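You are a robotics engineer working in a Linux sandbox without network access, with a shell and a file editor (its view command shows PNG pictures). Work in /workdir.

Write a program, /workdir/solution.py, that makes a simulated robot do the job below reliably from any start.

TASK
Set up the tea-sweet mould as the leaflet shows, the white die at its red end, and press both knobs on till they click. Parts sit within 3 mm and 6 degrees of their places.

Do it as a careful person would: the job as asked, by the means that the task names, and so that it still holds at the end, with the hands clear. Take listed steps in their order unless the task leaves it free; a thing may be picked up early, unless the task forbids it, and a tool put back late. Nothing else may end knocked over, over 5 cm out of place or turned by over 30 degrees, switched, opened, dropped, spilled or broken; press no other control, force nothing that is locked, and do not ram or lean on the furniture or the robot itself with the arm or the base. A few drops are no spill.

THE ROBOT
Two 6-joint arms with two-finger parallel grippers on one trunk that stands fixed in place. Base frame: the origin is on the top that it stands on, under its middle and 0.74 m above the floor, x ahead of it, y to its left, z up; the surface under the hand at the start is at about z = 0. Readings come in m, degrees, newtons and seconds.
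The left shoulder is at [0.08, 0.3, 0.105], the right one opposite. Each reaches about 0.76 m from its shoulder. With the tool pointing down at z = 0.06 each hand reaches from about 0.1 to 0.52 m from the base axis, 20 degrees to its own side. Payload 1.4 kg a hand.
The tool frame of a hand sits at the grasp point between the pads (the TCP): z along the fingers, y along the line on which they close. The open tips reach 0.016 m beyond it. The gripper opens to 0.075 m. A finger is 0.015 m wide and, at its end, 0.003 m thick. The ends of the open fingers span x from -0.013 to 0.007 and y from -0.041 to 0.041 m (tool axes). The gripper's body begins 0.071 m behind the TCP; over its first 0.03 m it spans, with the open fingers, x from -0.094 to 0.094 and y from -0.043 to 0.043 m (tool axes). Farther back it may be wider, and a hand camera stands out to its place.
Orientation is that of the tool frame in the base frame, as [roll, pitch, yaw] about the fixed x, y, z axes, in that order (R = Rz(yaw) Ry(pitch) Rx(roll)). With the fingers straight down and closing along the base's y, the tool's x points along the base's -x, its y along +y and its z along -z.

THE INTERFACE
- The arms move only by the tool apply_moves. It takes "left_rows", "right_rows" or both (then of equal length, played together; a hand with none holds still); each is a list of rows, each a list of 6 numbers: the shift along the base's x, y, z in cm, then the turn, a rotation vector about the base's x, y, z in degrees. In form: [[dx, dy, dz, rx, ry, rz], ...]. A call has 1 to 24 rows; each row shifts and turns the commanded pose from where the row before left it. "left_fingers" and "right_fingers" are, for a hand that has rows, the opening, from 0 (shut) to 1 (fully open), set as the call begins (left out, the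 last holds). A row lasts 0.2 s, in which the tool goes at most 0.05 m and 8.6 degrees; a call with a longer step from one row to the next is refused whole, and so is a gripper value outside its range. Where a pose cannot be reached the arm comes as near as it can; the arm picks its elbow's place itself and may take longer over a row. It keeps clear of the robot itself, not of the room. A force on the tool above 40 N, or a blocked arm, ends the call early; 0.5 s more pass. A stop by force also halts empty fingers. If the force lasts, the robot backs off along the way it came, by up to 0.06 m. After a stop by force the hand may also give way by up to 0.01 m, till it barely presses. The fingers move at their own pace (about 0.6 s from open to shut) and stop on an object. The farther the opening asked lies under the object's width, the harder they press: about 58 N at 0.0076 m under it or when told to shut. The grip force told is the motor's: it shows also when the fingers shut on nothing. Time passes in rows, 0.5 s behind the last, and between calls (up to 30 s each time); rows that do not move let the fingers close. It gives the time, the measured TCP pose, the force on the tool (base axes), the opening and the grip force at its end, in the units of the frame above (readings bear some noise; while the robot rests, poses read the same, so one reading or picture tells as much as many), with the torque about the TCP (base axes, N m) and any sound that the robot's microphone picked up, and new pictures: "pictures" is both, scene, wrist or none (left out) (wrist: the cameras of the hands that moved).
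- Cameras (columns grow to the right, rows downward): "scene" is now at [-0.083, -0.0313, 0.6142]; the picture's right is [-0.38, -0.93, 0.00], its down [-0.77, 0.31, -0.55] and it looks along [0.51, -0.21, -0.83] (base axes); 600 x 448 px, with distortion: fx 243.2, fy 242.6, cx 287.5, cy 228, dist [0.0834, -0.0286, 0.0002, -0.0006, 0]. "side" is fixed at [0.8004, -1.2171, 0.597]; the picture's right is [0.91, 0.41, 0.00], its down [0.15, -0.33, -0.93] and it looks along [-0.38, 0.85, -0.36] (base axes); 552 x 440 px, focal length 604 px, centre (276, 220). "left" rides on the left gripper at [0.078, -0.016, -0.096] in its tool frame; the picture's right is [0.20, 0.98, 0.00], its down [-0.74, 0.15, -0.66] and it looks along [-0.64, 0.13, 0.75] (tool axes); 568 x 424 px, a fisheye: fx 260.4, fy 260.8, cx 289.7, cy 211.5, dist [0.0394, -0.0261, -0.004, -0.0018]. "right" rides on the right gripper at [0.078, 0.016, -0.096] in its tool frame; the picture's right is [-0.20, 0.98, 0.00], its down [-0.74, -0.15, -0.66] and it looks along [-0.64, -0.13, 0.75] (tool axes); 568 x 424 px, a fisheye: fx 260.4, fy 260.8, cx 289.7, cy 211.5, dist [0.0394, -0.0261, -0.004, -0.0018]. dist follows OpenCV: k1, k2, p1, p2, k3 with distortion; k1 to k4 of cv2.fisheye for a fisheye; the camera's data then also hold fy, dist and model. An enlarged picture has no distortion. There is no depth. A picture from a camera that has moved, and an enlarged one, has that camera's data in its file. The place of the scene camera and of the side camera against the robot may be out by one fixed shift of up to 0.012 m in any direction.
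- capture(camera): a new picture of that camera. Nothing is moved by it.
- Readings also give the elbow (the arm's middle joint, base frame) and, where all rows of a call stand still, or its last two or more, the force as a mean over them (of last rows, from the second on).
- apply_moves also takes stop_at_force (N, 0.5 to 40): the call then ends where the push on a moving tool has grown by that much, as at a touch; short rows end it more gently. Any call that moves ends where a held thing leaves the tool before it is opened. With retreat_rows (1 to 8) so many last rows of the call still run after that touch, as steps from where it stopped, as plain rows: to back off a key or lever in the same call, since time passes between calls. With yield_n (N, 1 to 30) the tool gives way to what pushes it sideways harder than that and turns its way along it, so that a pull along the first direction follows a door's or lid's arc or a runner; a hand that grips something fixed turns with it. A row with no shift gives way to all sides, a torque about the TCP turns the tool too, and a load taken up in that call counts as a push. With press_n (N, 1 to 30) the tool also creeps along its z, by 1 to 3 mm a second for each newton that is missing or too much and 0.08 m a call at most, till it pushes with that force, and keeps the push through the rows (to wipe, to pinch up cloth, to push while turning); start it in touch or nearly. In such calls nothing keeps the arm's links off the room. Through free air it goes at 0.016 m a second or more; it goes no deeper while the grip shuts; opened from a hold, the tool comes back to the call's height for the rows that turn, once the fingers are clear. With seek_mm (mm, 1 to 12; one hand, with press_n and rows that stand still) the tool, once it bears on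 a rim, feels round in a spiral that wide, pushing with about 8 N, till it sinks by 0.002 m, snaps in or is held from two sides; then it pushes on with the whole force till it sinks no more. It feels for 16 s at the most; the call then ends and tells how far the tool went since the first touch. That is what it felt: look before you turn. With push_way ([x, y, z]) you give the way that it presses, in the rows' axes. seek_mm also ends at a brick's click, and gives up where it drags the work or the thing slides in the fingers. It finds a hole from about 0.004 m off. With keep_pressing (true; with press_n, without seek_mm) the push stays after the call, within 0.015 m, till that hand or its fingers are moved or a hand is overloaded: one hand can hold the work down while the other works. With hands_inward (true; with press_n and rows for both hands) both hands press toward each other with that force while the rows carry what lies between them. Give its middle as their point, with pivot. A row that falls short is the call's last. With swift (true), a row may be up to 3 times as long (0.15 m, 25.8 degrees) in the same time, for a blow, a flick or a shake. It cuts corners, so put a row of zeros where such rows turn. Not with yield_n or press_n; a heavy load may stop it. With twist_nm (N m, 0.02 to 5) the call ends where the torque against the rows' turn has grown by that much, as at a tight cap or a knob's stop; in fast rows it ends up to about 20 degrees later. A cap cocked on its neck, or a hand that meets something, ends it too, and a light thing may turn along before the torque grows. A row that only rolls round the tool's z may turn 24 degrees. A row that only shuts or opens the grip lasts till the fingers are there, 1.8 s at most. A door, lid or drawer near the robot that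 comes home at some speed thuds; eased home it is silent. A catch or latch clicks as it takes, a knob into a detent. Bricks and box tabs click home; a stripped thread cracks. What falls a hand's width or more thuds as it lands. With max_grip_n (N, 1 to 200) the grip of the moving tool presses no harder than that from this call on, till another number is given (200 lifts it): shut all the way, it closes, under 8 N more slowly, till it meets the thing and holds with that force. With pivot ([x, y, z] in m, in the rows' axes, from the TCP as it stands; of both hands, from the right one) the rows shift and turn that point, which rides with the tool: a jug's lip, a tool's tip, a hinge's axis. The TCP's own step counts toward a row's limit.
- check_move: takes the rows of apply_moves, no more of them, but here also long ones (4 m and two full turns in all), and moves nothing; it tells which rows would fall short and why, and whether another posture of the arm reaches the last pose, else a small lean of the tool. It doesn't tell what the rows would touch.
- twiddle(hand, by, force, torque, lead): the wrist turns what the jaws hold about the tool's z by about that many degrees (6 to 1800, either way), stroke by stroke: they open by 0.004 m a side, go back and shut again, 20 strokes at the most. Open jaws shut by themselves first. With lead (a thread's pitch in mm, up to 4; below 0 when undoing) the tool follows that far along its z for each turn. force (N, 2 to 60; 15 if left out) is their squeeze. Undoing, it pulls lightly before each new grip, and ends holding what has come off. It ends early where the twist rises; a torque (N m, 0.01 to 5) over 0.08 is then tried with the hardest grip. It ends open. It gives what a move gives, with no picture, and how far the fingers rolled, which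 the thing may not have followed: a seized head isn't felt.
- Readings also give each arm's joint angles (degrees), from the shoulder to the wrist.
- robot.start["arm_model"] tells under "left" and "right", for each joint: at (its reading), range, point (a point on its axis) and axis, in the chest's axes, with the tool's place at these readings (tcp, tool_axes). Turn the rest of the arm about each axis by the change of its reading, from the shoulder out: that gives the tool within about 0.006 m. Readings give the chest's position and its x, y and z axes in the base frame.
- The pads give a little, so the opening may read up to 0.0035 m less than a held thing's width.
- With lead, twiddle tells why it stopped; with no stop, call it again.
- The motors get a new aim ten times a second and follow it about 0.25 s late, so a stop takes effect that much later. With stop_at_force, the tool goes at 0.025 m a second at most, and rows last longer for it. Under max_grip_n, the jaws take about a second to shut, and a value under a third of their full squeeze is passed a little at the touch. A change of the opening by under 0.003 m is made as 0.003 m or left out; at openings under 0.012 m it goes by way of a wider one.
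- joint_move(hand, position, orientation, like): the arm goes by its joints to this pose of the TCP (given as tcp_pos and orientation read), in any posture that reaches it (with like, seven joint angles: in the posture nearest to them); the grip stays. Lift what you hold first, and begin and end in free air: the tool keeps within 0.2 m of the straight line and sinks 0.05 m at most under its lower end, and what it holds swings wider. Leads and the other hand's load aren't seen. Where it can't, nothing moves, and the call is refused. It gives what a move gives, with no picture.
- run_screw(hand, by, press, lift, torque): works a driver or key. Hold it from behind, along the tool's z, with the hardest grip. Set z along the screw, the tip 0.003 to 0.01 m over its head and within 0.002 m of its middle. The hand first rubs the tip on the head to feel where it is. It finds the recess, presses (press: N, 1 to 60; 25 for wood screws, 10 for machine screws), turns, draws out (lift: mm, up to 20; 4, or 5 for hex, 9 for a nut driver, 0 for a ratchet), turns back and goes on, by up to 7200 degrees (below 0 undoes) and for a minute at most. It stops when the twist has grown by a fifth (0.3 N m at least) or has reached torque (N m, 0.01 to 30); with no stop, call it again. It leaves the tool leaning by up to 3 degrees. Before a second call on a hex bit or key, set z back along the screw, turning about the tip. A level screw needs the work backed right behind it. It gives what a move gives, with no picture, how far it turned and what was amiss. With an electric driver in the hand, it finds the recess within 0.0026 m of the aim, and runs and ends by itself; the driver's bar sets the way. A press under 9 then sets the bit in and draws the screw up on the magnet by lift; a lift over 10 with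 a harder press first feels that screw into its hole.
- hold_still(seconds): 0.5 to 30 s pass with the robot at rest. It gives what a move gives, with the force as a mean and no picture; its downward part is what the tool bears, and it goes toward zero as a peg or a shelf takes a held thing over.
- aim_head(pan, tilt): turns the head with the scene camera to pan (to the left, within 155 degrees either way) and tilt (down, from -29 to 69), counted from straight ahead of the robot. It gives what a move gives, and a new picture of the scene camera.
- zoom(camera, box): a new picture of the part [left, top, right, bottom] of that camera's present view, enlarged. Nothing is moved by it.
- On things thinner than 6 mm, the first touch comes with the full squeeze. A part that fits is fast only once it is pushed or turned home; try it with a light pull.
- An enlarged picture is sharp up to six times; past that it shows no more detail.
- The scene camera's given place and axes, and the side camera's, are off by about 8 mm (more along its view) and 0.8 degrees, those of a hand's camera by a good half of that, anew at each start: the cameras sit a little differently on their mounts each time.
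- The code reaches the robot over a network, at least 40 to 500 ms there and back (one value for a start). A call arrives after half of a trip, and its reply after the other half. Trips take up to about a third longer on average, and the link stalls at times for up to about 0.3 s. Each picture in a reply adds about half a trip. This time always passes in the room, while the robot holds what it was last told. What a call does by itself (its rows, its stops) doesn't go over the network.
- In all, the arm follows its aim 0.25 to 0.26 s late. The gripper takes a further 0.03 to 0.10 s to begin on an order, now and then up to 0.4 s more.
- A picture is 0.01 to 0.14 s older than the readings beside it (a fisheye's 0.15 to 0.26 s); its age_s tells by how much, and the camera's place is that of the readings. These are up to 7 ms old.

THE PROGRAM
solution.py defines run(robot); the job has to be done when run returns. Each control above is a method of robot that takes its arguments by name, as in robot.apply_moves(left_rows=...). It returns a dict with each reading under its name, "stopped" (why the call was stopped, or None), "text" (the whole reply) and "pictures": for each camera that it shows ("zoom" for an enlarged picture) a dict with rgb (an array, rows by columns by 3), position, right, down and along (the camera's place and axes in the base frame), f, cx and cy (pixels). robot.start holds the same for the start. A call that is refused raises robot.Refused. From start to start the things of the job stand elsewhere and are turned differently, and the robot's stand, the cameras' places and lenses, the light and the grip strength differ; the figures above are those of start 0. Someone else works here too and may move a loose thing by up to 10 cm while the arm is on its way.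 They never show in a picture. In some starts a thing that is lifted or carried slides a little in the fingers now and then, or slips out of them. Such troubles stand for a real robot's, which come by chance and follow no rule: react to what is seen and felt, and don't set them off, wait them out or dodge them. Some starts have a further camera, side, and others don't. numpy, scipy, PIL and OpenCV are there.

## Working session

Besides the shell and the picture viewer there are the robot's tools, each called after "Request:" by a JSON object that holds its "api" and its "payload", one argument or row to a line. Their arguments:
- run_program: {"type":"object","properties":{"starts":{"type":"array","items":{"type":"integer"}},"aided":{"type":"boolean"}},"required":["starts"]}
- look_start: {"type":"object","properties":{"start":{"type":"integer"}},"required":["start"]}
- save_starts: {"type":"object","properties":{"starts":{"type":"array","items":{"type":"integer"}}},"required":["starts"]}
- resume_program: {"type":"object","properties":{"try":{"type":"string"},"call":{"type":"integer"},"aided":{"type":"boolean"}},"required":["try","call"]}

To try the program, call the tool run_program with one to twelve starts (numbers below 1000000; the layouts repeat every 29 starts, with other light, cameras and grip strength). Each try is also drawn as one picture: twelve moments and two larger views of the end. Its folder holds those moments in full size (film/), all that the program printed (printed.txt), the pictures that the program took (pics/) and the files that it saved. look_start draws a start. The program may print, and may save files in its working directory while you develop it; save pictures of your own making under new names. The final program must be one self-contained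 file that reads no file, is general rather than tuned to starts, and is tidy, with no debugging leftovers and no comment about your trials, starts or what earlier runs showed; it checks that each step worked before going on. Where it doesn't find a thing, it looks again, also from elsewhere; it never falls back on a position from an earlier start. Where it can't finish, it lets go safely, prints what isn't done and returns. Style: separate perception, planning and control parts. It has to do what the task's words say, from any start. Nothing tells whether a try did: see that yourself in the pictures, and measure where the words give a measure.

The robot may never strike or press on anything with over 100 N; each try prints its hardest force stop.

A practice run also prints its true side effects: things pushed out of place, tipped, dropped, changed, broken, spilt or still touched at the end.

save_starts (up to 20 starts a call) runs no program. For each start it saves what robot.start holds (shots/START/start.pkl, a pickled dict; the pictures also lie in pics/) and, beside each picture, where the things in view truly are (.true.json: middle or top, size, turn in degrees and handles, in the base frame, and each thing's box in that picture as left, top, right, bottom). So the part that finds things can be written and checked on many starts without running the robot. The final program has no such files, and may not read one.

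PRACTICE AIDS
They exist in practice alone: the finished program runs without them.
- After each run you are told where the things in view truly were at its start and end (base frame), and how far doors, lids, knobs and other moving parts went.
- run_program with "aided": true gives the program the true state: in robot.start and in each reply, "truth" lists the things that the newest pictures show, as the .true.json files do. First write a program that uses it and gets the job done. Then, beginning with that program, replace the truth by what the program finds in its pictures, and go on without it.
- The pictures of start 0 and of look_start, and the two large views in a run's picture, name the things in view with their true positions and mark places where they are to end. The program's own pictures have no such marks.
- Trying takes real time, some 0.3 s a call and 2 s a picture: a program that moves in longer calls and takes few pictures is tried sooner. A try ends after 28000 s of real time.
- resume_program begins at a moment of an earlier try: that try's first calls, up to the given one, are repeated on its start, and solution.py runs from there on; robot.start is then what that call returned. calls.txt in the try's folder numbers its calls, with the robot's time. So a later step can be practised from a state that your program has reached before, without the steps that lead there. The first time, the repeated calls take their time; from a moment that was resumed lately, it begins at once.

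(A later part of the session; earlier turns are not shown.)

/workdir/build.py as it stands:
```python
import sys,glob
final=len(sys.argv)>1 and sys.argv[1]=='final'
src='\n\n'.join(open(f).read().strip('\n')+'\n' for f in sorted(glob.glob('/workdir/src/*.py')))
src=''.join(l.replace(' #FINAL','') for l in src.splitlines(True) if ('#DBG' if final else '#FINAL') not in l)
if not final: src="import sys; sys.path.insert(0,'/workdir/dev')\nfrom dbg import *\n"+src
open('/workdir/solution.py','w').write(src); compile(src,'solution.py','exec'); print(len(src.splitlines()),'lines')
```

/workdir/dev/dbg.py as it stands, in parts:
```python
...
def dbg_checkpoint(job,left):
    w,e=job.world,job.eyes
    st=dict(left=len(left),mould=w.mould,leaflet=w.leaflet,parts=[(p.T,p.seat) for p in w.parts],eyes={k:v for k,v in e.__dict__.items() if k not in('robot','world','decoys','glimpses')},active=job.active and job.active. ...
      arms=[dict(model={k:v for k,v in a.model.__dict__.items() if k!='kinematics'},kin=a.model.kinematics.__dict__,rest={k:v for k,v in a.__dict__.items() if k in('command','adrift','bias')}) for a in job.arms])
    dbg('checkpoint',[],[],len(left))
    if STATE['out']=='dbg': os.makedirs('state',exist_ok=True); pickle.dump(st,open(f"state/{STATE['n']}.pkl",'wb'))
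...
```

Request:
{"api": "run_program", "payload": {
  "starts": [390,381]
}}

```text
start 390: the program crashed; ended at 267 s after 116 calls; force stops 0; side effects: none; picture: runs/053_start390/film.png
truly, at the start (base frame, m): sweet mould base middle [0.286, -0.14, 0.038], turned -91.0 degrees; rest stick middle [0.405, -0.44, 0.018], turned 0.0 degrees; rest stick middle [0.35, -0.44, 0.018], turned 0.0 degrees; white flower die middle [0.333, 0.129, 0.027], turned -102.0 degrees; yellow flower die middle [0.286, 0.204, 0.027], turned -102.0 degrees; green flower die middle [0.458, 0.091, 0.02], turned -175.0 degrees; pink flower die middle [0.273, 0.142, 0.027], turned -102.0 degrees; blue flower die middle [0.512, 0.245, 0.02], turned -13.0 degrees; black flower die middle [0.347, 0.191, 0.027], turned -102.0 degrees; six-hole board middle [0.398, -0.143, 0.01], turned -96.0 degrees; wooden knob middle [0.304, -0.378, 0.02], turned 78.0 degrees; wooden knob middle [0.285, -0.472, 0.02], turned -90.0 degrees; die tray middle [0.34, 0.16, 0.006], turned -102.0 degrees; fittings tray middle [0.34, -0.44, 0.006], turned -90.0 degrees; tea-sweet mould leaflet middle [0.606, -0.137, 0.133], turned -91.0 degrees; short end board middle [0.305, -0.275, -0.318], turned -90.0 degrees
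truly, at the end (base frame, m): sweet mould base middle [0.286, -0.141, 0.038], turned -91.0 degrees; rest stick middle [0.405, -0.44, 0.018], turned 0.0 degrees; rest stick middle [0.288, -0.006, 0.033], turned 89.0 degrees; white flower die middle [0.333, 0.129, 0.027], turned -102.0 degrees; yellow flower die middle [0.286, 0.204, 0.027], turned -102.0 degrees; green flower die middle [0.458, 0.091, 0.02], turned -175.0 degrees; pink flower die middle [0.273, 0.142, 0.027], turned -102.0 degrees; blue flower die middle [0.512, 0.245, 0.02], turned -13.0 degrees; black flower die middle [0.347, 0.191, 0.027], turned -102.0 degrees; six-hole board middle [0.398, -0.143, 0.01], turned -96.0 degrees; wooden knob middle [0.304, -0.378, 0.02], turned 78.0 degrees; wooden knob middle [0.285, -0.472, 0.02], turned -90.0 degrees; die tray middle [0.34, 0.16, 0.006], turned -102.0 degrees; fittings tray middle [0.34, -0.44, 0.006], turned -90.0 degrees; tea-sweet mould leaflet middle [0.606, -0.137, 0.133], turned -91.0 degrees; brown mailer right inner wall middle [0.305, 0.011, -0.353], turned to 0.0 degrees (shut 90.0, open 0.0)
truly, parts that move: brown mailer right inner wall turns from 90 (shut) to 0 (open) degrees: 0 at the start, 0 to 0 on the way, 0 at the end
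Traceback (most recent call last):
  File "solution.py", line 2606, in run
    Job(robot).run()
    ~~~~~~~~~~~~~~^^
  File "solution.py", line 2595, in run
    dbg_checkpoint(self, left) #DBG
    ~~~~~~~~~~~~~~^^^^^^^^^^^^
  File "/workdir/dev/dbg.py", line 77, in dbg_checkpoint
    if STATE['out']=='dbg': os.makedirs('state',exist_ok=True); pickle.dump(st,open(f"state/{STATE['n']}.pkl",'wb'))
                                                                ~~~~~~~~~~~^^^^^^^^^^^^^^^^^^^^^^^^^^^^^^^^^^^^^^^^^
_pickle.PicklingError: Can't pickle <class '<run_path>.Arm'>: import of module '<run_path>' failed

start 381: the program crashed; ended at 222 s after 111 calls; force stops 0; side effects: none; picture: runs/053_start381/film.png
truly, at the start (base frame, m): sweet mould base middle [0.369, -0.166, 0.038], turned -45.0 degrees; rest stick middle [0.814, -0.297, 0.011], turned -153.0 degrees; rest stick middle [0.629, -0.346, 0.018], turned 45.0 degrees; white flower die middle [0.203, 0.034, 0.027], turned -44.0 degrees; yellow flower die middle [0.114, 0.033, 0.027], turned -44.0 degrees; green flower die middle [0.312, 0.098, 0.02], turned -143.0 degrees; pink flower die middle [0.16, -0.011, 0.027], turned -44.0 degrees; blue flower die middle [0.237, 0.102, 0.027], turned -11.0 degrees; black flower die middle [0.157, 0.078, 0.027], turned -44.0 degrees; six-hole board middle [0.479, -0.086, 0.01], turned -41.0 degrees; wooden knob middle [0.43, -0.376, 0.013], turned -143.0 degrees; wooden knob middle [0.539, -0.363, 0.02], turned -19.0 degrees; fittings tray middle [0.622, -0.354, 0.006], turned -45.0 degrees; tea-sweet mould leaflet middle [0.581, 0.066, 0.133], turned -45.0 degrees; die tray middle [0.18, 0.056, 0.006], turned -44.0 degrees
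truly, at the end (base frame, m): sweet mould base middle [0.369, -0.166, 0.038], turned -45.0 degrees; rest stick middle [0.814, -0.297, 0.011], turned -153.0 degrees; rest stick middle [0.273, -0.071, 0.033], turned 134.0 degrees; white flower die middle [0.203, 0.034, 0.027], turned -44.0 degrees; yellow flower die middle [0.114, 0.033, 0.027], turned -44.0 degrees; green flower die middle [0.312, 0.098, 0.02], turned -143.0 degrees; pink flower die middle [0.16, -0.011, 0.027], turned -44.0 degrees; blue flower die middle [0.237, 0.102, 0.027], turned -11.0 degrees; black flower die middle [0.157, 0.078, 0.027], turned -44.0 degrees; six-hole board middle [0.479, -0.086, 0.01], turned -41.0 degrees; wooden knob middle [0.43, -0.376, 0.013], turned -143.0 degrees; wooden knob middle [0.539, -0.363, 0.02], turned -19.0 degrees; die tray middle [0.18, 0.056, 0.006], turned -44.0 degrees; tea-sweet mould leaflet middle [0.581, 0.066, 0.133], turned -45.0 degrees
Traceback (most recent call last):
  File "solution.py", line 2606, in run
    Job(robot).run()
    ~~~~~~~~~~~~~~^^
  File "solution.py", line 2595, in run
    dbg_checkpoint(self, left) #DBG
    ~~~~~~~~~~~~~~^^^^^^^^^^^^
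  File "/workdir/dev/dbg.py", line 77, in dbg_checkpoint
    if STATE['out']=='dbg': os.makedirs('state',exist_ok=True); pickle.dump(st,open(f"state/{STATE['n']}.pkl",'wb'))
                                                                ~~~~~~~~~~~^^^^^^^^^^^^^^^^^^^^^^^^^^^^^^^^^^^^^^^^^
_pickle.PicklingError: Can't pickle <class '<run_path>.Arm'>: import of module '<run_path>' failed
```

```bash
cd /workdir; sed -i "s/if k not in('robot','world','decoys','glimpses')/if k not in('robot','world','decoys','glimpses','scout')/" dev/dbg.py; for s in 390 381; do grep -v "mould:\|calibration:\|settle" runs/053_start$s/dbg.txt | cut -c1-165 | head -42; echo; done; ls runs/053_start390/dbg | grep survey
```

```text
[18 36s] leaflet: [0.85, 0.13]
[18 36s] fixtures: [ 290.09 -137.5 ] -89.64 [ 606.13 -126.8     0.  ] -89.6
[30 72s] calibrated: 6 6 [ 0.07  0.04  0.09 -1.74  0.54 -4.98] [-1.19  2.98 11.54 -0.31  0.29  0.23] [ 293.03 -143.68] -90.85
[33 78s] register: 392 402 [-0.74 -1.44 -3.13 -0.65  0.34  0.41]
[37 88s] mould again: 555 573 [ 1.44 -2.79 -0.46 -0.17 -0.12  0.01]
[37 88s] leaflet: [0.84]
[37 88s] mast: 0 0 0.0 [0. 0. 0.]
[41 88s] finds board: [(0.85, 401.0, -148.0, 9.0, 1), (0.18, 311.0, -407.0, 10.0, 1)]
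[41 88s] finds stick: [(0.79, 409.0, -445.0, 18.0, 1), (0.73, 354.0, -445.0, 18.0, 1)]
[41 88s] finds knob: [(0.89, 288.0, -477.0, 20.0, 1), (0.8, 308.0, -383.0, 20.0, 1)]
[41 88s] finds white die: [(0.84, 337.0, 122.0, 26.0, 1), (0.27, 689.0, -754.0, 14.0, 0), (0.18, 327.0, -268.0, 42.0, 0)]
[41 88s] finds yellow die: [(0.92, 290.0, 197.0, 26.0, 1), (0.45, 282.0, -311.0, 51.0, 1), (0.41, 301.0, 11.0, 47.0, 1)]
[41 88s] finds green die: [(0.87, 461.0, 84.0, 19.0, 1), (0.33, 485.0, 98.0, 14.0, 0)]
[41 88s] finds pink die: [(0.89, 276.0, 135.0, 26.0, 1)]
[41 88s] finds blue die: [(0.81, 515.0, 236.0, 19.0, 1), (0.38, 538.0, 257.0, 14.0, 0)]
[41 88s] finds black die: [(0.75, 351.0, 185.0, 26.0, 1)]
[41 88s] survey:
[47 99s] survey:
[52 106s] survey:
[56 112s] survey:
[70 147s] calibrated: 6 6 [-0.28  0.1   0.14  0.39 -0.8   2.39] [ 1.07 -0.21 -3.74 -0.25  0.1   0.32] [ 293.01 -143.66] -90.85
[70 147s] plan stick: right 3.01 [-32.13  18.92 103.24  54.85  98.33  62.28] tilt 10.0 0.0 [25.26  0.   15.47] False None
[76 162s] look stick: 0.91 [ 355.29 -446.51   18.1 ] [ 1.67 -1.1   0.22] 1.0
[76 162s] plan stick: right 2.45 [-32.16  19.28 102.69  55.07  98.36  62.59] tilt 10.0 0.0 [25.26  0.   15.47] False None
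[80 171s] look stick: 0.94 [ 355.09 -446.92   18.06] [-0.19 -0.41 -0.04] 1.0
[83 182s] grip: 15.0 50.6 [ 0.24 -0.7   0.22]
[87 190s] inspect stick: (103, 110) [ 0.07 -0.17 -0.6   0.01  0.39  0.02] (586, 607) [-0.78  0.26 -0.03 -0.32  0.01  0.11]
[90 196s] inspect stick: (107, 111) [-0.28 -0.02  0.19 -0.02  0.15  0.01] (554, 571) [ 0.54  0.67  0.01 -0.01  0.06 -0.11]
[90 196s] aim: 0.45 [-0.26 -0.16 10.79 -0.12  0.09  0.15]
[91 202s] lowered: -3.0 [-0.31 -0.33 -0.43  0.06 -0.22 -0.12] [-1.5, -0.8, -0.3]
[92 206s] lowered: -3.0 [-0.32  0.35 -0.81  0.26 -0.14  0.01] [1.3, 1.0, 2.2]
[92 206s] centre: -0.36
[97 213s] check stick: (132, 151) (633, 674) [-2.72  0.43 -0.12 -0.    0.01  0.1 ] [0.87]
[104 233s] check stick: (124, 146) (430, 445) [ 0.18  0.18 -0.04 -0.02 -0.    0.09] [0.83]
[104 233s] slide: -2.54
[108 250s] grip: 15.0 51.9 [ 0.09 -0.74  0.48]
[108 250s] centre: -3.04
[109 253s] centre: -0.04
[116 265s] check stick: (132, 146) (406, 434) [-0.01 -0.39 -0.1  -0.    0.01 -0.51] [0.8]
[116 265s] slide: -0.01
[116 265s] checkpoint: 10

[18 27s] leaflet: [0.84, 0.28]
[18 27s] fixtures: [ 375.77 -168.49] -45.03 [584.52  63.55   0.  ] -44.53
[32 65s] calibrated: 6 6 [ 0.02 -0.3  -0.06 -1.91  0.08 -2.58] [ 2.32  4.06  6.81 -0.05 -0.14 -0.14] [ 377.07 -168.67] -45.34
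[35 71s] register: 406 412 [ 2.38 -1.   20.95  0.11 -0.46 -0.7 ]
[39 78s] mould again: 560 589 [-0.43 -2.87 -0.63 -0.1   0.21  0.01]
[39 78s] leaflet: [0.84]
[39 78s] mast: 0 0 0.0 [0. 0. 0.]
[42 78s] finds board: [(0.83, 484.0, -92.0, 10.0, 1), (0.28, 550.0, -355.0, 10.0, 1)]
[42 78s] finds stick: [(0.24, 439.0, -382.0, 11.0, 1)]
[42 78s] finds knob: [(0.7, 436.0, -381.0, 13.0, 1), (0.47, 543.0, -368.0, 20.0, 1)]
[42 78s] finds white die: [(0.35, 516.0, -256.0, 47.0, 1), (0.29, 547.0, -267.0, 21.0, 0), (0.2, 499.0, -228.0, 48.0, 1)]
[42 78s] finds yellow die: [(0.44, 488.0, -293.0, 49.0, 1), (0.38, 273.0, -60.0, 49.0, 1), (0.18, 511.0, -303.0, 23.0, 1)]
[42 78s] finds green die: []
[42 78s] finds pink die: []
[42 78s] finds blue die: []
[42 78s] finds black die: [(0.31, 420.0, -372.0, 19.0, 1), (-0.07, 256.0, -24.0, 21.0, 0)]
[42 78s] survey:
[47 83s] finds stick: [(0.3, 182.0, -34.0, 18.0, 1)]
[47 83s] finds knob: [(0.4, 184.0, -40.0, 20.0, 1), (0.03, 174.0, -14.0, 20.0, 1)]
[47 83s] finds white die: [(0.9, 209.0, 25.0, 26.0, 1), (0.35, 311.0, -42.0, 47.0, 1), (0.34, 256.0, -6.0, 14.0, 0)]
[47 83s] finds yellow die: [(0.79, 120.0, 24.0, 26.0, 1), (0.41, 268.0, -67.0, 49.0, 1)]
[47 83s] finds green die: [(0.78, 316.0, 88.0, 19.0, 1)]
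[47 83s] finds pink die: [(0.68, 166.0, -19.0, 26.0, 1)]
[47 83s] finds blue die: [(0.8, 242.0, 92.0, 26.0, 1), (0.4, -18.0, -19.0, 19.0, 1), (0.36, 28.0, -18.0, 19.0, 1)]
[47 83s] finds black die: [(0.68, 162.0, 69.0, 26.0, 1), (0.4, 235.0, -25.0, 21.0, 0), (0.35, 46.0, 200.0, 19.0, 1)]
[47 83s] survey:
[53 89s] finds stick: [(0.77, 814.0, -304.0, 11.0, 1), (0.66, 631.0, -351.0, 18.0, 1)]
[53 89s] finds knob: [(0.79, 540.0, -367.0, 20.0, 1)]
[53 89s] survey:
[57 94s] survey:
[76 148s] calibrated: 6 6 [ 0.02 -0.28  0.43 -0.52 -1.16  1.72] [-1.78  1.87  8.87 -0.03 -0.06 -0.18] [ 377.04 -168.66] -45.33
[76 148s] plan stick: right 4.21 [  1.64  51.3   53.34  55.62 111.15  44.75] tilt 30.0 0.0 [-50.     0.    15.86] False None
[83 164s] look stick: 0.97 [ 639.   -348.76   17.47] [ 7.76  2.48 -0.4 ] 1.0
[83 164s] plan stick: right 4.56 [  1.92  54.31  47.88  58.25 111.34  45.27] tilt 30.0 0.0 [-50.     0.    15.86] False None
[88 173s] look stick: 0.78 [ 638.81 -350.5    18.14] [-0.19 -1.74  0.67] 1.0
[91 182s] grip: 14.8 56.7 [-0.83  0.27  1.84]
[95 188s] inspect stick: (107, 110) [-0.07 -0.15  0.04 -0.07  0.29 -0.36] (627, 667) [-0.46  0.78 -0.14 -0.25  0.09  0.2 ]
[98 193s] inspect stick: (104, 109) [-0.25 -0.12  0.79  0.04 -0.51 -0.28] (516, 568) [ 0.71  0.01  0.36  0.04  0.02 -0.2 ]
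[98 193s] aim: 2.68 [-1.47  1.91 10.46 -0.15  0.05  0.31]
[102 202s] inspect stick: (103, 107) [ 0.06  0.01  0.09 -0.04 -0.45 -0.13] (522, 578) [ 0.56 -0.2  -0.21 -0.01  0.01 -0.15]
[102 202s] aim: 1.73 [-0.64  1.05 11.76 -0.11 -0.22  0.54]
[103 207s] lowered: -3.0 [ 1.77  1.32  0.13 -0.02 -0.52  0.19] [0.9, -0.6, 1.7]

041_survey.jpg
047_survey.jpg
052_survey.jpg
056_survey.jpg
```

```bash
cd /workdir; : > dev/stop.txt; python build.py; cp -r src src_v14
```

```text
2606 lines
```

Request:
{"api": "run_program", "payload": {
  "starts": [390,381,22]
}}

```text
start 390: the program ran to its end; ended at 1206 s after 459 calls; force stops 0; side effects: none; picture: runs/054_start390/film.png
truly, at the start (base frame, m): sweet mould base middle [0.286, -0.14, 0.038], turned -91.0 degrees; rest stick middle [0.405, -0.44, 0.018], turned 0.0 degrees; rest stick middle [0.35, -0.44, 0.018], turned 0.0 degrees; white flower die middle [0.333, 0.129, 0.027], turned -102.0 degrees; yellow flower die middle [0.286, 0.204, 0.027], turned -102.0 degrees; green flower die middle [0.458, 0.091, 0.02], turned -175.0 degrees; pink flower die middle [0.273, 0.142, 0.027], turned -102.0 degrees; blue flower die middle [0.512, 0.245, 0.02], turned -13.0 degrees; black flower die middle [0.347, 0.191, 0.027], turned -102.0 degrees; six-hole board middle [0.398, -0.143, 0.01], turned -96.0 degrees; wooden knob middle [0.304, -0.378, 0.02], turned 78.0 degrees; wooden knob middle [0.285, -0.472, 0.02], turned -90.0 degrees; die tray middle [0.34, 0.16, 0.006], turned -102.0 degrees; fittings tray middle [0.34, -0.44, 0.006], turned -90.0 degrees; tea-sweet mould leaflet middle [0.606, -0.137, 0.133], turned -91.0 degrees; short end board middle [0.305, -0.275, -0.318],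 turned -90.0 degrees
truly, at the end (base frame, m): sweet mould base middle [0.286, -0.14, 0.038], turned -91.0 degrees; rest stick middle [0.285, -0.276, 0.033], turned 89.0 degrees; rest stick middle [0.289, -0.005, 0.033], turned 89.0 degrees; white flower die middle [0.287, -0.035, 0.036], turned -133.0 degrees; yellow flower die middle [0.288, -0.078, 0.036], turned -148.0 degrees; green flower die middle [0.287, -0.12, 0.036], turned 139.0 degrees; pink flower die middle [0.287, -0.161, 0.036], turned -103.0 degrees; blue flower die middle [0.285, -0.203, 0.036], turned -59.0 degrees; black flower die middle [0.285, -0.246, 0.036], turned -163.0 degrees; six-hole board middle [0.286, -0.141, 0.054], turned -91.0 degrees; wooden knob middle [0.288, 0.02, 0.078], turned -179.0 degrees; wooden knob middle [0.284, -0.3, 0.078], turned -62.0 degrees; fittings tray middle [0.34, -0.439, 0.006], turned -90.0 degrees
truly, parts that move: brown mailer right inner wall turns from 90 (shut) to 0 (open) degrees: 0 at the start, 0 to 0 on the way, 0 at the end; brown mailer right outer wall turns from 90 (shut) to 0 (open) degrees: -0 at the start, -0 to -0 on the way, -0 at the end; brown mailer front wall turns from 90 (shut) to 0 (open) degrees: 0 at the start, 0 to 0 on the way, 0 at the end; brown mailer right front ear turns from 90 (shut) to 0 (open) degrees: -0 at the start, -0 to -0 on the way, -0 at the end
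The mould is set up.

start 381: the program ran to its end; ended at 1091 s after 470 calls; force stops 0; side effects: none; picture: runs/054_start381/film.png
truly, at the start (base frame, m): sweet mould base middle [0.369, -0.166, 0.038], turned -45.0 degrees; rest stick middle [0.814, -0.297, 0.011], turned -153.0 degrees; rest stick middle [0.629, -0.346, 0.018], turned 45.0 degrees; white flower die middle [0.203, 0.034, 0.027], turned -44.0 degrees; yellow flower die middle [0.114, 0.033, 0.027], turned -44.0 degrees; green flower die middle [0.312, 0.098, 0.02], turned -143.0 degrees; pink flower die middle [0.16, -0.011, 0.027], turned -44.0 degrees; blue flower die middle [0.237, 0.102, 0.027], turned -11.0 degrees; black flower die middle [0.157, 0.078, 0.027], turned -44.0 degrees; six-hole board middle [0.479, -0.086, 0.01], turned -41.0 degrees; wooden knob middle [0.43, -0.376, 0.013], turned -143.0 degrees; wooden knob middle [0.539, -0.363, 0.02], turned -19.0 degrees; fittings tray middle [0.622, -0.354, 0.006], turned -45.0 degrees; tea-sweet mould leaflet middle [0.581, 0.066, 0.133], turned -45.0 degrees; die tray middle [0.18, 0.056, 0.006], turned -44.0 degrees
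truly, at the end (base frame, m): sweet mould base middle [0.369, -0.166, 0.038], turned -45.0 degrees; rest stick middle [0.464, -0.262, 0.033], turned -46.0 degrees; rest stick middle [0.275, -0.069, 0.033], turned 134.0 degrees; white flower die middle [0.295, -0.091, 0.036], turned -14.0 degrees; yellow flower die middle [0.325, -0.121, 0.036], turned -119.0 degrees; green flower die middle [0.355, -0.151, 0.036], turned -144.0 degrees; pink flower die middle [0.384, -0.181, 0.036], turned -119.0 degrees; blue flower die middle [0.414, -0.211, 0.036], turned -72.0 degrees; black flower die middle [0.443, -0.241, 0.036], turned -164.0 degrees; six-hole board middle [0.37, -0.166, 0.054], turned -45.0 degrees; wooden knob middle [0.257, -0.052, 0.078], turned -82.0 degrees; wooden knob middle [0.482, -0.28, 0.078], turned -5.0 degrees
The mould is set up.

start 22: the program ran to its end; ended at 948 s after 397 calls; force stops 0; side effects: none; picture: runs/054_start22/film.png
truly, at the start (base frame, m): sweet mould base middle [0.298, -0.122, 0.038], turned -89.0 degrees; rest stick middle [0.385, -0.436, 0.018], turned 1.0 degrees; rest stick middle [0.33, -0.437, 0.018], turned 1.0 degrees; white flower die middle [0.34, 0.128, 0.027], turned -90.0 degrees; yellow flower die middle [0.278, 0.192, 0.027], turned -90.0 degrees; green flower die middle [0.402, 0.128, 0.027], turned -90.0 degrees; pink flower die middle [0.08, 0.042, 0.02], turned 81.0 degrees; blue flower die middle [0.402, 0.192, 0.027], turned -90.0 degrees; black flower die middle [0.34, 0.192, 0.027], turned -90.0 degrees; six-hole board middle [0.413, -0.119, 0.01], turned -91.0 degrees; wooden knob middle [0.245, -0.386, 0.02], turned 150.0 degrees; wooden knob middle [0.265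, -0.47, 0.02], turned -89.0 degrees; fittings tray middle [0.32, -0.437, 0.006], turned -89.0 degrees; die tray middle [0.34, 0.16, 0.006], turned -90.0 degrees
truly, at the end (base frame, m): sweet mould base middle [0.298, -0.122, 0.038], turned -89.0 degrees; rest stick middle [0.301, -0.257, 0.033], turned 91.0 degrees; rest stick middle [0.297, 0.013, 0.033], turned 90.0 degrees; white flower die middle [0.297, -0.017, 0.036], turned -135.0 degrees; yellow flower die middle [0.297, -0.059, 0.036], turned -135.0 degrees; green flower die middle [0.297, -0.101, 0.036], turned -104.0 degrees; pink flower die middle [0.299, -0.143, 0.036], turned 157.0 degrees; blue flower die middle [0.299, -0.185, 0.036], turned -135.0 degrees; black flower die middle [0.3, -0.228, 0.036], turned -59.0 degrees; six-hole board middle [0.298, -0.123, 0.054], turned -89.0 degrees; wooden knob middle [0.295, 0.038, 0.078], turned -90.0 degrees; wooden knob middle [0.301, -0.282, 0.078], turned -44.0 degrees; fittings tray middle [0.32, -0.437, 0.006], turned -89.0 degrees
The mould is set up.
```

```bash
cd /workdir; : > dev/drop.txt; cat dev/meas.py; python dev/leaf.py 054; for s in 390 381 22; do grep -c "out of reach" runs/054_start$s/dbg.txt; grep "MISHAP\|mast\|draw" runs/054_start$s/dbg.txt | cut -c1-170; done
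```

```text
"""Seat errors from the true end places (mm): base x y yaw; 2 sticks x y yaw; 6 dies; board x y yaw; 2 knobs."""
import sys,numpy as np
for l in sys.stdin:
    v=list(map(float,l.split()))
    if not v: continue
    s,v=int(v[0]),v[1:]; b,by=np.array(v[:2]),v[2]; st=np.array(v[3:9]).reshape(2,3); d=np.array(v[9:21]).reshape(6,2); bo=np.array(v[21:24]); k=np.array(v[24:28]).reshape(2,2)
    ax=k[0]-k[1]; ax/=np.linalg.norm(ax); ax*=np.sign(ax@[np.cos(np.radians(by)),np.sin(np.radians(by))]); R=np.array([ax,[-ax[1],ax[0]]]); yaw=np.degrees(np.arctan2(ax[1],ax[0]))
    f=lambda p:R@(p-b); sym=lambda p,x:np.linalg.norm(np.abs(f(p))-(x,0)); ang=lambda a:abs((a-yaw+90)%180-90)
    print(s,'sticks %.1f %.1f'%tuple(sym(p[:2],135) for p in st),'dies max %.1f'%max(np.linalg.norm(f(p)-(x,0)) for p,x in zip(d,range(-105,106,42))),'board %.1f'%np.linalg.norm(f(bo[:2])),'knobs %.1f'%max(sym(p,160) for p in k),'turn max %.1f'%max(ang(a) for a in (*st[:,2],bo[2])), 'axis vs base %.1f'%ang(by))
0
[37 89s] mast: 0 0 0.0 [0. 0. 0.]
0
[39 79s] mast: 0 0 0.0 [0. 0. 0.]
[119 247s] mast: 0 0 0.0 [0. 0. 0.]
[119 247s] draw: 14.75 [  6.52  69.63  50.5  -14.76  93.92 -81.16] [-288. -252.    0.] [ 814.65 -301.66   10.96]
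0
[39 91s] mast: 0 0 0.0 [0. 0. 0.]Traceback (most recent call last):
  File "/workdir/dev/leaf.py", line 13, in <module>
    v=View(dict(m,rgb=a[...,::-1].copy())); v.balance(); e=Eyes(None,World(leaflet_steps())); e.find_table(v)
                                                                                              ~~~~~~~~~~~~^^^
  File "/workdir/src/e_eyes.py", line 220, in find_table
    grid, bare = self.GRID, bare.astype(np.uint8)
                            ^^^^^^^^^^^
AttributeError: 'View' object has no attribute 'astype'
```

View /workdir/runs/054_start390/film.png

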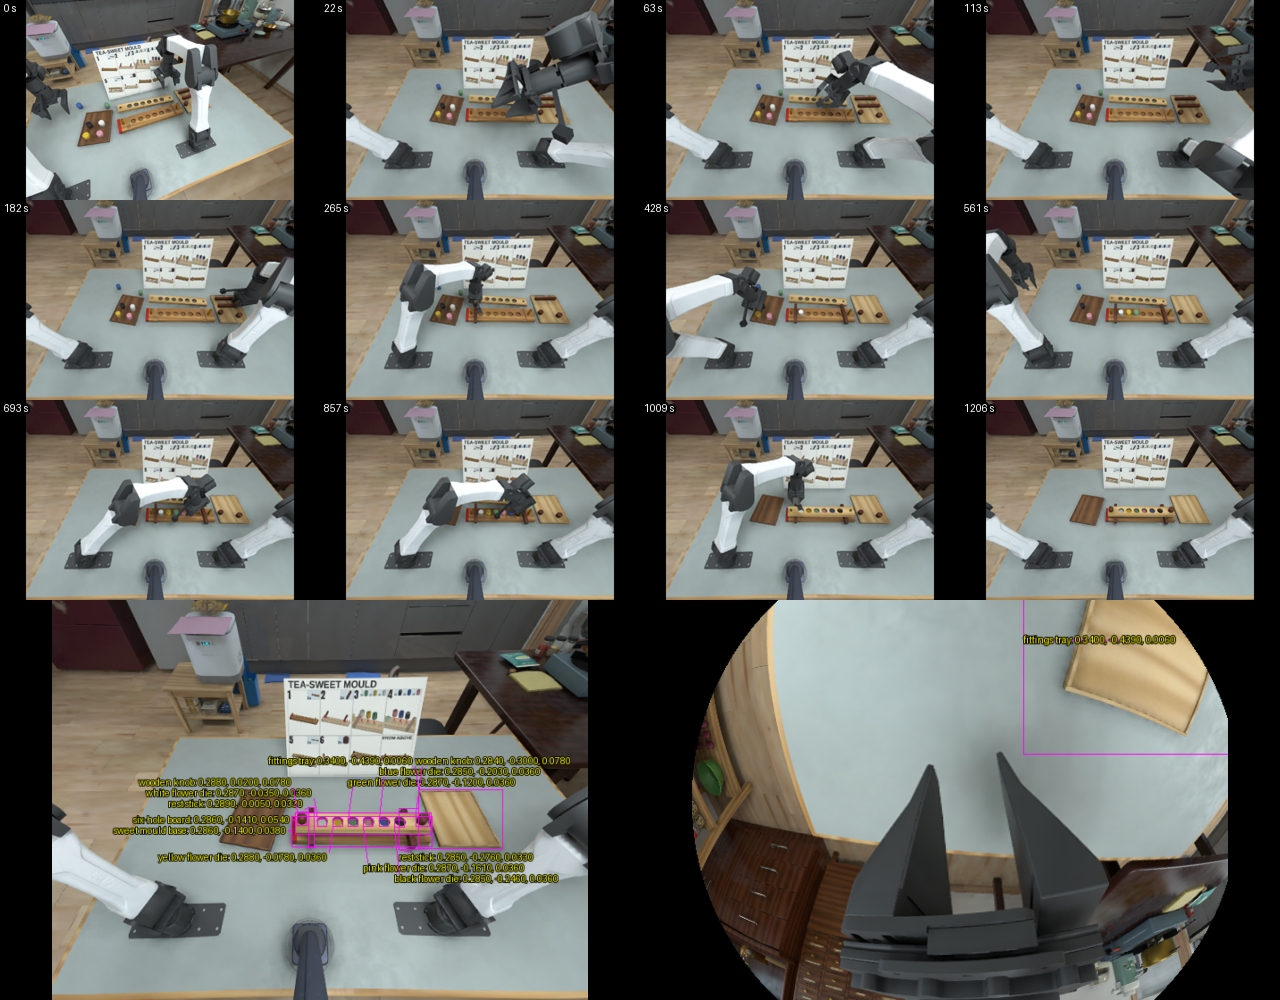

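```bash
cd /workdir; sed -i 's/e.find_table(v)/e.find_table(e.seen_bare(v))/' dev/leaf.py; python dev/leaf.py 054; python dev/meas.py <<'E'
390 286 -140 -91 285 -276 89 289 -5 89 287 -35 288 -78 287 -120 287 -161 285 -203 285 -246 286 -141 -91 288 20 284 -300
381 369 -166 -45 464 -262 -46 275 -69 134 295 -91 325 -121 355 -151 384 -181 414 -211 443 -241 370 -166 -45 257 -52 482 -280
22 298 -122 -89 301 -257 91 297 13 90 297 -17 297 -59 297 -101 299 -143 299 -185 300 -228 298 -123 -89 295 38 301 -282
E
awk -F'[ s]' '{t=$2+0} t>600 && t<900' runs/054_start390/dbg.txt | cut -c1-150 | head -70
```

```text
390 sticks 1.2 1.3 dies max 1.6 board 1.0 knobs 0.0 turn max 0.3 axis vs base 0.3
381 sticks 0.2 1.2 dies max 0.8 board 1.0 knobs 0.6 turn max 0.6 axis vs base 0.4
22 sticks 0.5 1.5 dies max 1.0 board 1.0 knobs 0.0 turn max 1.1 axis vs base 0.1
[243 603s] inspect pink die: (180, 188) [ 0.17 -0.23 -0.26 -0.07  0.07  0.02] (432, 531) [-0.9   0.2  -0.46  0.11  0.09 -0.19]
[244 609s] settle: [-1.93 -0.03 -1.96] [ 0.19  0.07  0.34 -0.05  0.08  0.26] [-0.03 -0.04  0.02  0.1   0.07 -0.01]
[245 614s] settle: [-0.72 -0.04 -2.16] [ 0.09  0.41  0.07 -0.01  0.09  0.15] [-0.1  -0.07 -0.12  0.12  0.04 -0.12]
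[247 614s] inspect pink die: (173, 182) [ 0.02  0.   -0.    0.02  0.01 -0.03] (316, 388) [-0.06 -0.01  0.29  0.07 -0.04 -0.05]
[247 614s] aim: 0.91 [-0.54  0.51 12.86  0.27  0.46 -0.01]
[248 620s] lowered: 2.0 [ 0.38  0.38  2.94  0.12 -0.12 -0.13] [-0.7, 0.7, -0.8]
[249 624s] lowered: -3.0 [ 0.87  0.28 -0.15 -0.05 -0.   -0.1 ] [0.9, -0.3, 2.7]
[254 631s] check pink die: (151, 152) (415, 476) [ 0.12  0.1   0.62 -0.09  0.29  0.02] [0.71]
[254 631s] checkpoint: 5
[254 631s] plan blue die: left 2.77 [  6.06  25.37  96.83  27.54  85.82 -10.32] tilt 30.0 0.0 [-5.    0.   15.51] False None
[261 649s] end blue die: 5.51 True 1
[261 649s] look blue die: 0.93 [517.74 240.63  18.69] [-2.9  -3.56 -0.01] 1.0
[261 649s] plan blue die: left 2.19 [ 6.6  24.85 97.61 27.25 86.09 -9.84] tilt 30.0 0.0 [-5.    0.   15.51] False None
[263 658s] settle: [ 2.56 -0.69  5.73] [ 0.04 -0.21 -0.82  0.37 -0.07 -0.06] [ 0.03 -0.28  0.21 -0.18 -0.03  0.02]
[264 663s] settle: [ 0.4  -0.19 -0.03] [ 0.02  0.06 -0.06 -0.05 -0.02 -0.05] [ 0.01 -0.19  0.53 -0.33 -0.    0.05]
[266 663s] end blue die: 11.27 True 1
[266 663s] look blue die: 0.91 [518.25 241.32  18.88] [0.52 0.68 0.2 ] 1.0
[269 676s] second descent: 0.0 0.16
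[270 678s] grip: 26.6 50.8 [ 1.07 -0.26  0.16]
[274 686s] inspect blue die: (172, 190) [ 0.26  0.3  -0.5  -0.05  0.19  0.01] (548, 682) [ 2.57  0.08 -0.54 -0.27 -0.25 -0.69]
[275 692s] settle: [ 1.41  0.87 -6.91] [-0.19  0.98 -0.45  0.3  -0.14 -0.18] [ 0.   -0.15  0.39 -0.22  0.    0.05]
[276 697s] settle: [ 0.68  1.62 -3.7 ] [-0.11  0.42 -0.11  0.32  0.   -0.13] [ 0.08 -0.54  0.57 -0.33  0.06  0.12]
[278 697s] inspect blue die: (156, 169) [-0.09  0.02  0.08  0.07 -0.06 -0.06] (420, 515) [-0.43  0.67  1.13  0.11  0.19  0.35]
[278 697s] aim: 1.62 [-1.37  0.36 10.68 -0.17  0.46 -0.32]
[279 703s] lowered: 2.0 [-0.46  0.13  2.86 -0.17  0.26  0.08] [-1.7, 5.2, -1.8]
[280 706s] lowered: -3.0 [ 0.55  0.13 -0.17 -0.09  0.06  0.12] [-0.4, 0.1, -0.3]
[285 714s] check blue die: (148, 150) (463, 523) [-1.4  -0.31  0.6   0.42  0.57 -0.11] [0.73]
[285 714s] checkpoint: 4
[285 714s] plan black die: left 3.8 [ 22.58 -12.72 141.24  13.32  94.85   3.62] tilt 38.0 0.0 [-6.16  0.   15.07] False None
[289 724s] end black die: 21.26 True 1
[289 724s] look black die: 0.8 [354.08 189.6   26.14] [-0.45  0.26  0.51] 1.0
[289 724s] plan black die: left 3.21 [ 22.56 -12.91 141.25  13.49  94.84   3.6 ] tilt 38.0 0.0 [-6.16  0.   15.07] False None
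[291 734s] settle: [ 0.36 -1.27  2.76] [ 0.16 -0.2  -0.4   0.35 -0.07  0.02] [ 0.09 -0.5   0.43 -0.32  0.04  0.12]
[292 738s] settle: [ 0.78 -1.06  0.65] [ 0.15  0.04 -0.07 -0.21  0.03  0.02] [ 0.02 -0.42  0.59 -0.46  0.07  0.11]
[294 738s] end black die: 20.73 True 1
[294 738s] look black die: 0.88 [353.8  188.86  25.95] [-0.28 -0.75 -0.19] 1.0
[297 750s] grip: 26.6 51.1 [ 0.81 -0.29  2.36]
[301 758s] inspect black die: (158, 183) [ 0.16  0.16 -1.13 -0.2   1.73  0.14] (433, 518) [ 1.2  -2.32 -0.41  0.08 -0.2   0.05]
[303 767s] settle: [ 1.01  1.58 -7.83] [-0.16  0.96 -0.43  0.54 -0.12 -0.19] [-0.03 -0.3   0.43 -0.26  0.04  0.07]
[304 772s] settle: [ 0.37  2.31 -3.51] [-0.13  0.4  -0.31  0.77 -0.07 -0.07] [ 0.04 -0.69  0.6  -0.48  0.09  0.15]
[306 772s] inspect black die: (113, 137) [-0.51 -0.02 -0.42  0.04  2.24 -0.01] (288, 358) [-0.85  0.29  1.08 -0.2   0.16 -0.06]
[306 772s] aim: 3.26 [-2.28  0.31 11.48 -0.05  2.87  0.08]
[307 778s] settle: [ 0.47  0.74 -1.96] [-0.06  0.28 -0.24  0.33  0.04  0.05] [ 0.09 -0.85  0.73 -0.79  0.11  0.18]
[308 783s] settle: [ 0.37  0.73 -1.56] [-0.07  0.18 -0.09  0.2  -0.02  0.13] [ 0.11 -0.96  0.82 -0.92  0.1   0.16]
[310 783s] inspect black die: (112, 138) [ 0.59 -0.34 -1.66 -0.35  1.24  0.35] (301, 369) [-0.19  0.62 -0.41 -0.02 -0.09  0.07]
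[310 783s] aim: 3.1 [-2.54 -0.53 14.78  0.39  1.6   0.06]
[311 789s] settle: [ 0.93  0.27 -1.07] [-0.11  0.3  -0.4   0.34 -0.08 -0.01] [ 0.14 -1.03  0.86 -1.    0.11  0.1 ]
[313 789s] inspect black die: (102, 126) [-0.3   0.08  1.1   0.05  0.17 -0.05] (303, 358) [-0.12  0.3   0.74  0.05  0.02  0.05]
[313 789s] aim: 0.89 [ 0.85  0.59 12.96 -0.22  0.4  -0.  ]
[314 795s] lowered: 2.0 [ 2.4  -0.36 10.42  0.16 -1.11  0.19] [-1.6, 3.3, -0.6]
[315 799s] followed: 10.55 [1.3, -3.0, 3.3]
[317 806s] lowered: 2.0 [ 1.18 -0.34  9.52  0.17 -0.72 -0.  ] [1.3, -1.2, 0.8]
[318 810s] followed: 9.27 [1.4, -2.6, 1.9]
[320 818s] lowered: 2.0 [ 2.46 -0.12 10.34  0.27 -1.31 -0.17] [-1.3, 2.7, -0.3]
[321 823s] followed: 11.11 [-1.6, 3.6, 1.0]
[323 830s] lowered: 2.0 [ 2.89 -0.17 11.96  0.06 -1.2  -0.17] [0.2, -0.7, 0.3]
[324 834s] followed: 11.23 [-3.4, 4.0, 0.0]
[326 841s] lowered: 2.0 [ 1.74 -0.26 10.49  0.25 -0.81  0.26] [-0.9, 1.7, -0.2]
[327 845s] followed: 10.44 [0.2, 1.1, 0.4]
[329 852s] settle: [-0.87  0.37  2.53] [ 0.09 -0.37  0.13  0.1   0.09 -0.05] [ 0.18 -1.15  1.02 -1.14  0.14  0.11]
[330 857s] settle: [-0.27 -0.24  3.61] [ 0.01 -0.33 -0.08  0.1  -0.1  -0.07] [ 0.15 -1.    0.97 -1.18  0.11  0.13]
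[332 857s] slid?: (106, 143) (131, 145) 0.66 0.81 [ 0.06  0.39  1.78  0.48 -4.37 -0.48]
[332 857s] inspect black die: (131, 145) [ 0.06  0.39  1.78  0.48 -4.37 -0.48] (303, 383) [-0.08 -0.26 -0.56 -0.11 -0.01 -0.03]
[332 857s] aim: 4.4 [ 2.8   0.02 18.54 -0.54 -4.7  -0.05]
[334 866s] settle: [ 0.61 -0.23 -0.82] [-0.02 -0.06  0.36 -0.48  0.13  0.16] [ 0.14 -0.87  1.   -1.22  0.15  0.16]
[336 866s] slid?: (111, 141) (128, 142) 0.71 0.81 [ 0.15  0.   -0.23  0.11 -1.14 -0.05]
[336 866s] inspect black die: (111, 141) [-0.77 -0.14 -0.74 -0.04  2.71  0.07] (300, 375) [ 0.31 -0.34  0.07 -0.08 -0.01  0.02]
[336 866s] aim: 1.56 [-0.49  0.68 15.3   0.18  2.55  0.17]
[337 873s] lowered: 2.0 [-0.91  0.55  3.15  0.08  0.06  0.15] [-1.4, 1.4, -1.2]
[338 876s] lowered: -3.0 [-0.84  0.06  0.84  0.07 -0.03  0.15] [2.7, -3.7, 2.3]Traceback (most recent call last):
  File "/workdir/dev/leaf.py", line 18, in <module>
    p=apply(T,(x,.09,.16)); c=v.project(p).round().astype(int); k=np.linalg.norm(p-v.eye)/m['f']*1e3
  File "/workdir/src/a_geometry.py", line 60, in apply
    return np.asarray(points, float) @ T[:3, :3].T + T[:3, 3]
                                       ~^^^^^^^^
TypeError: 'NoneType' object is not subscriptable
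```

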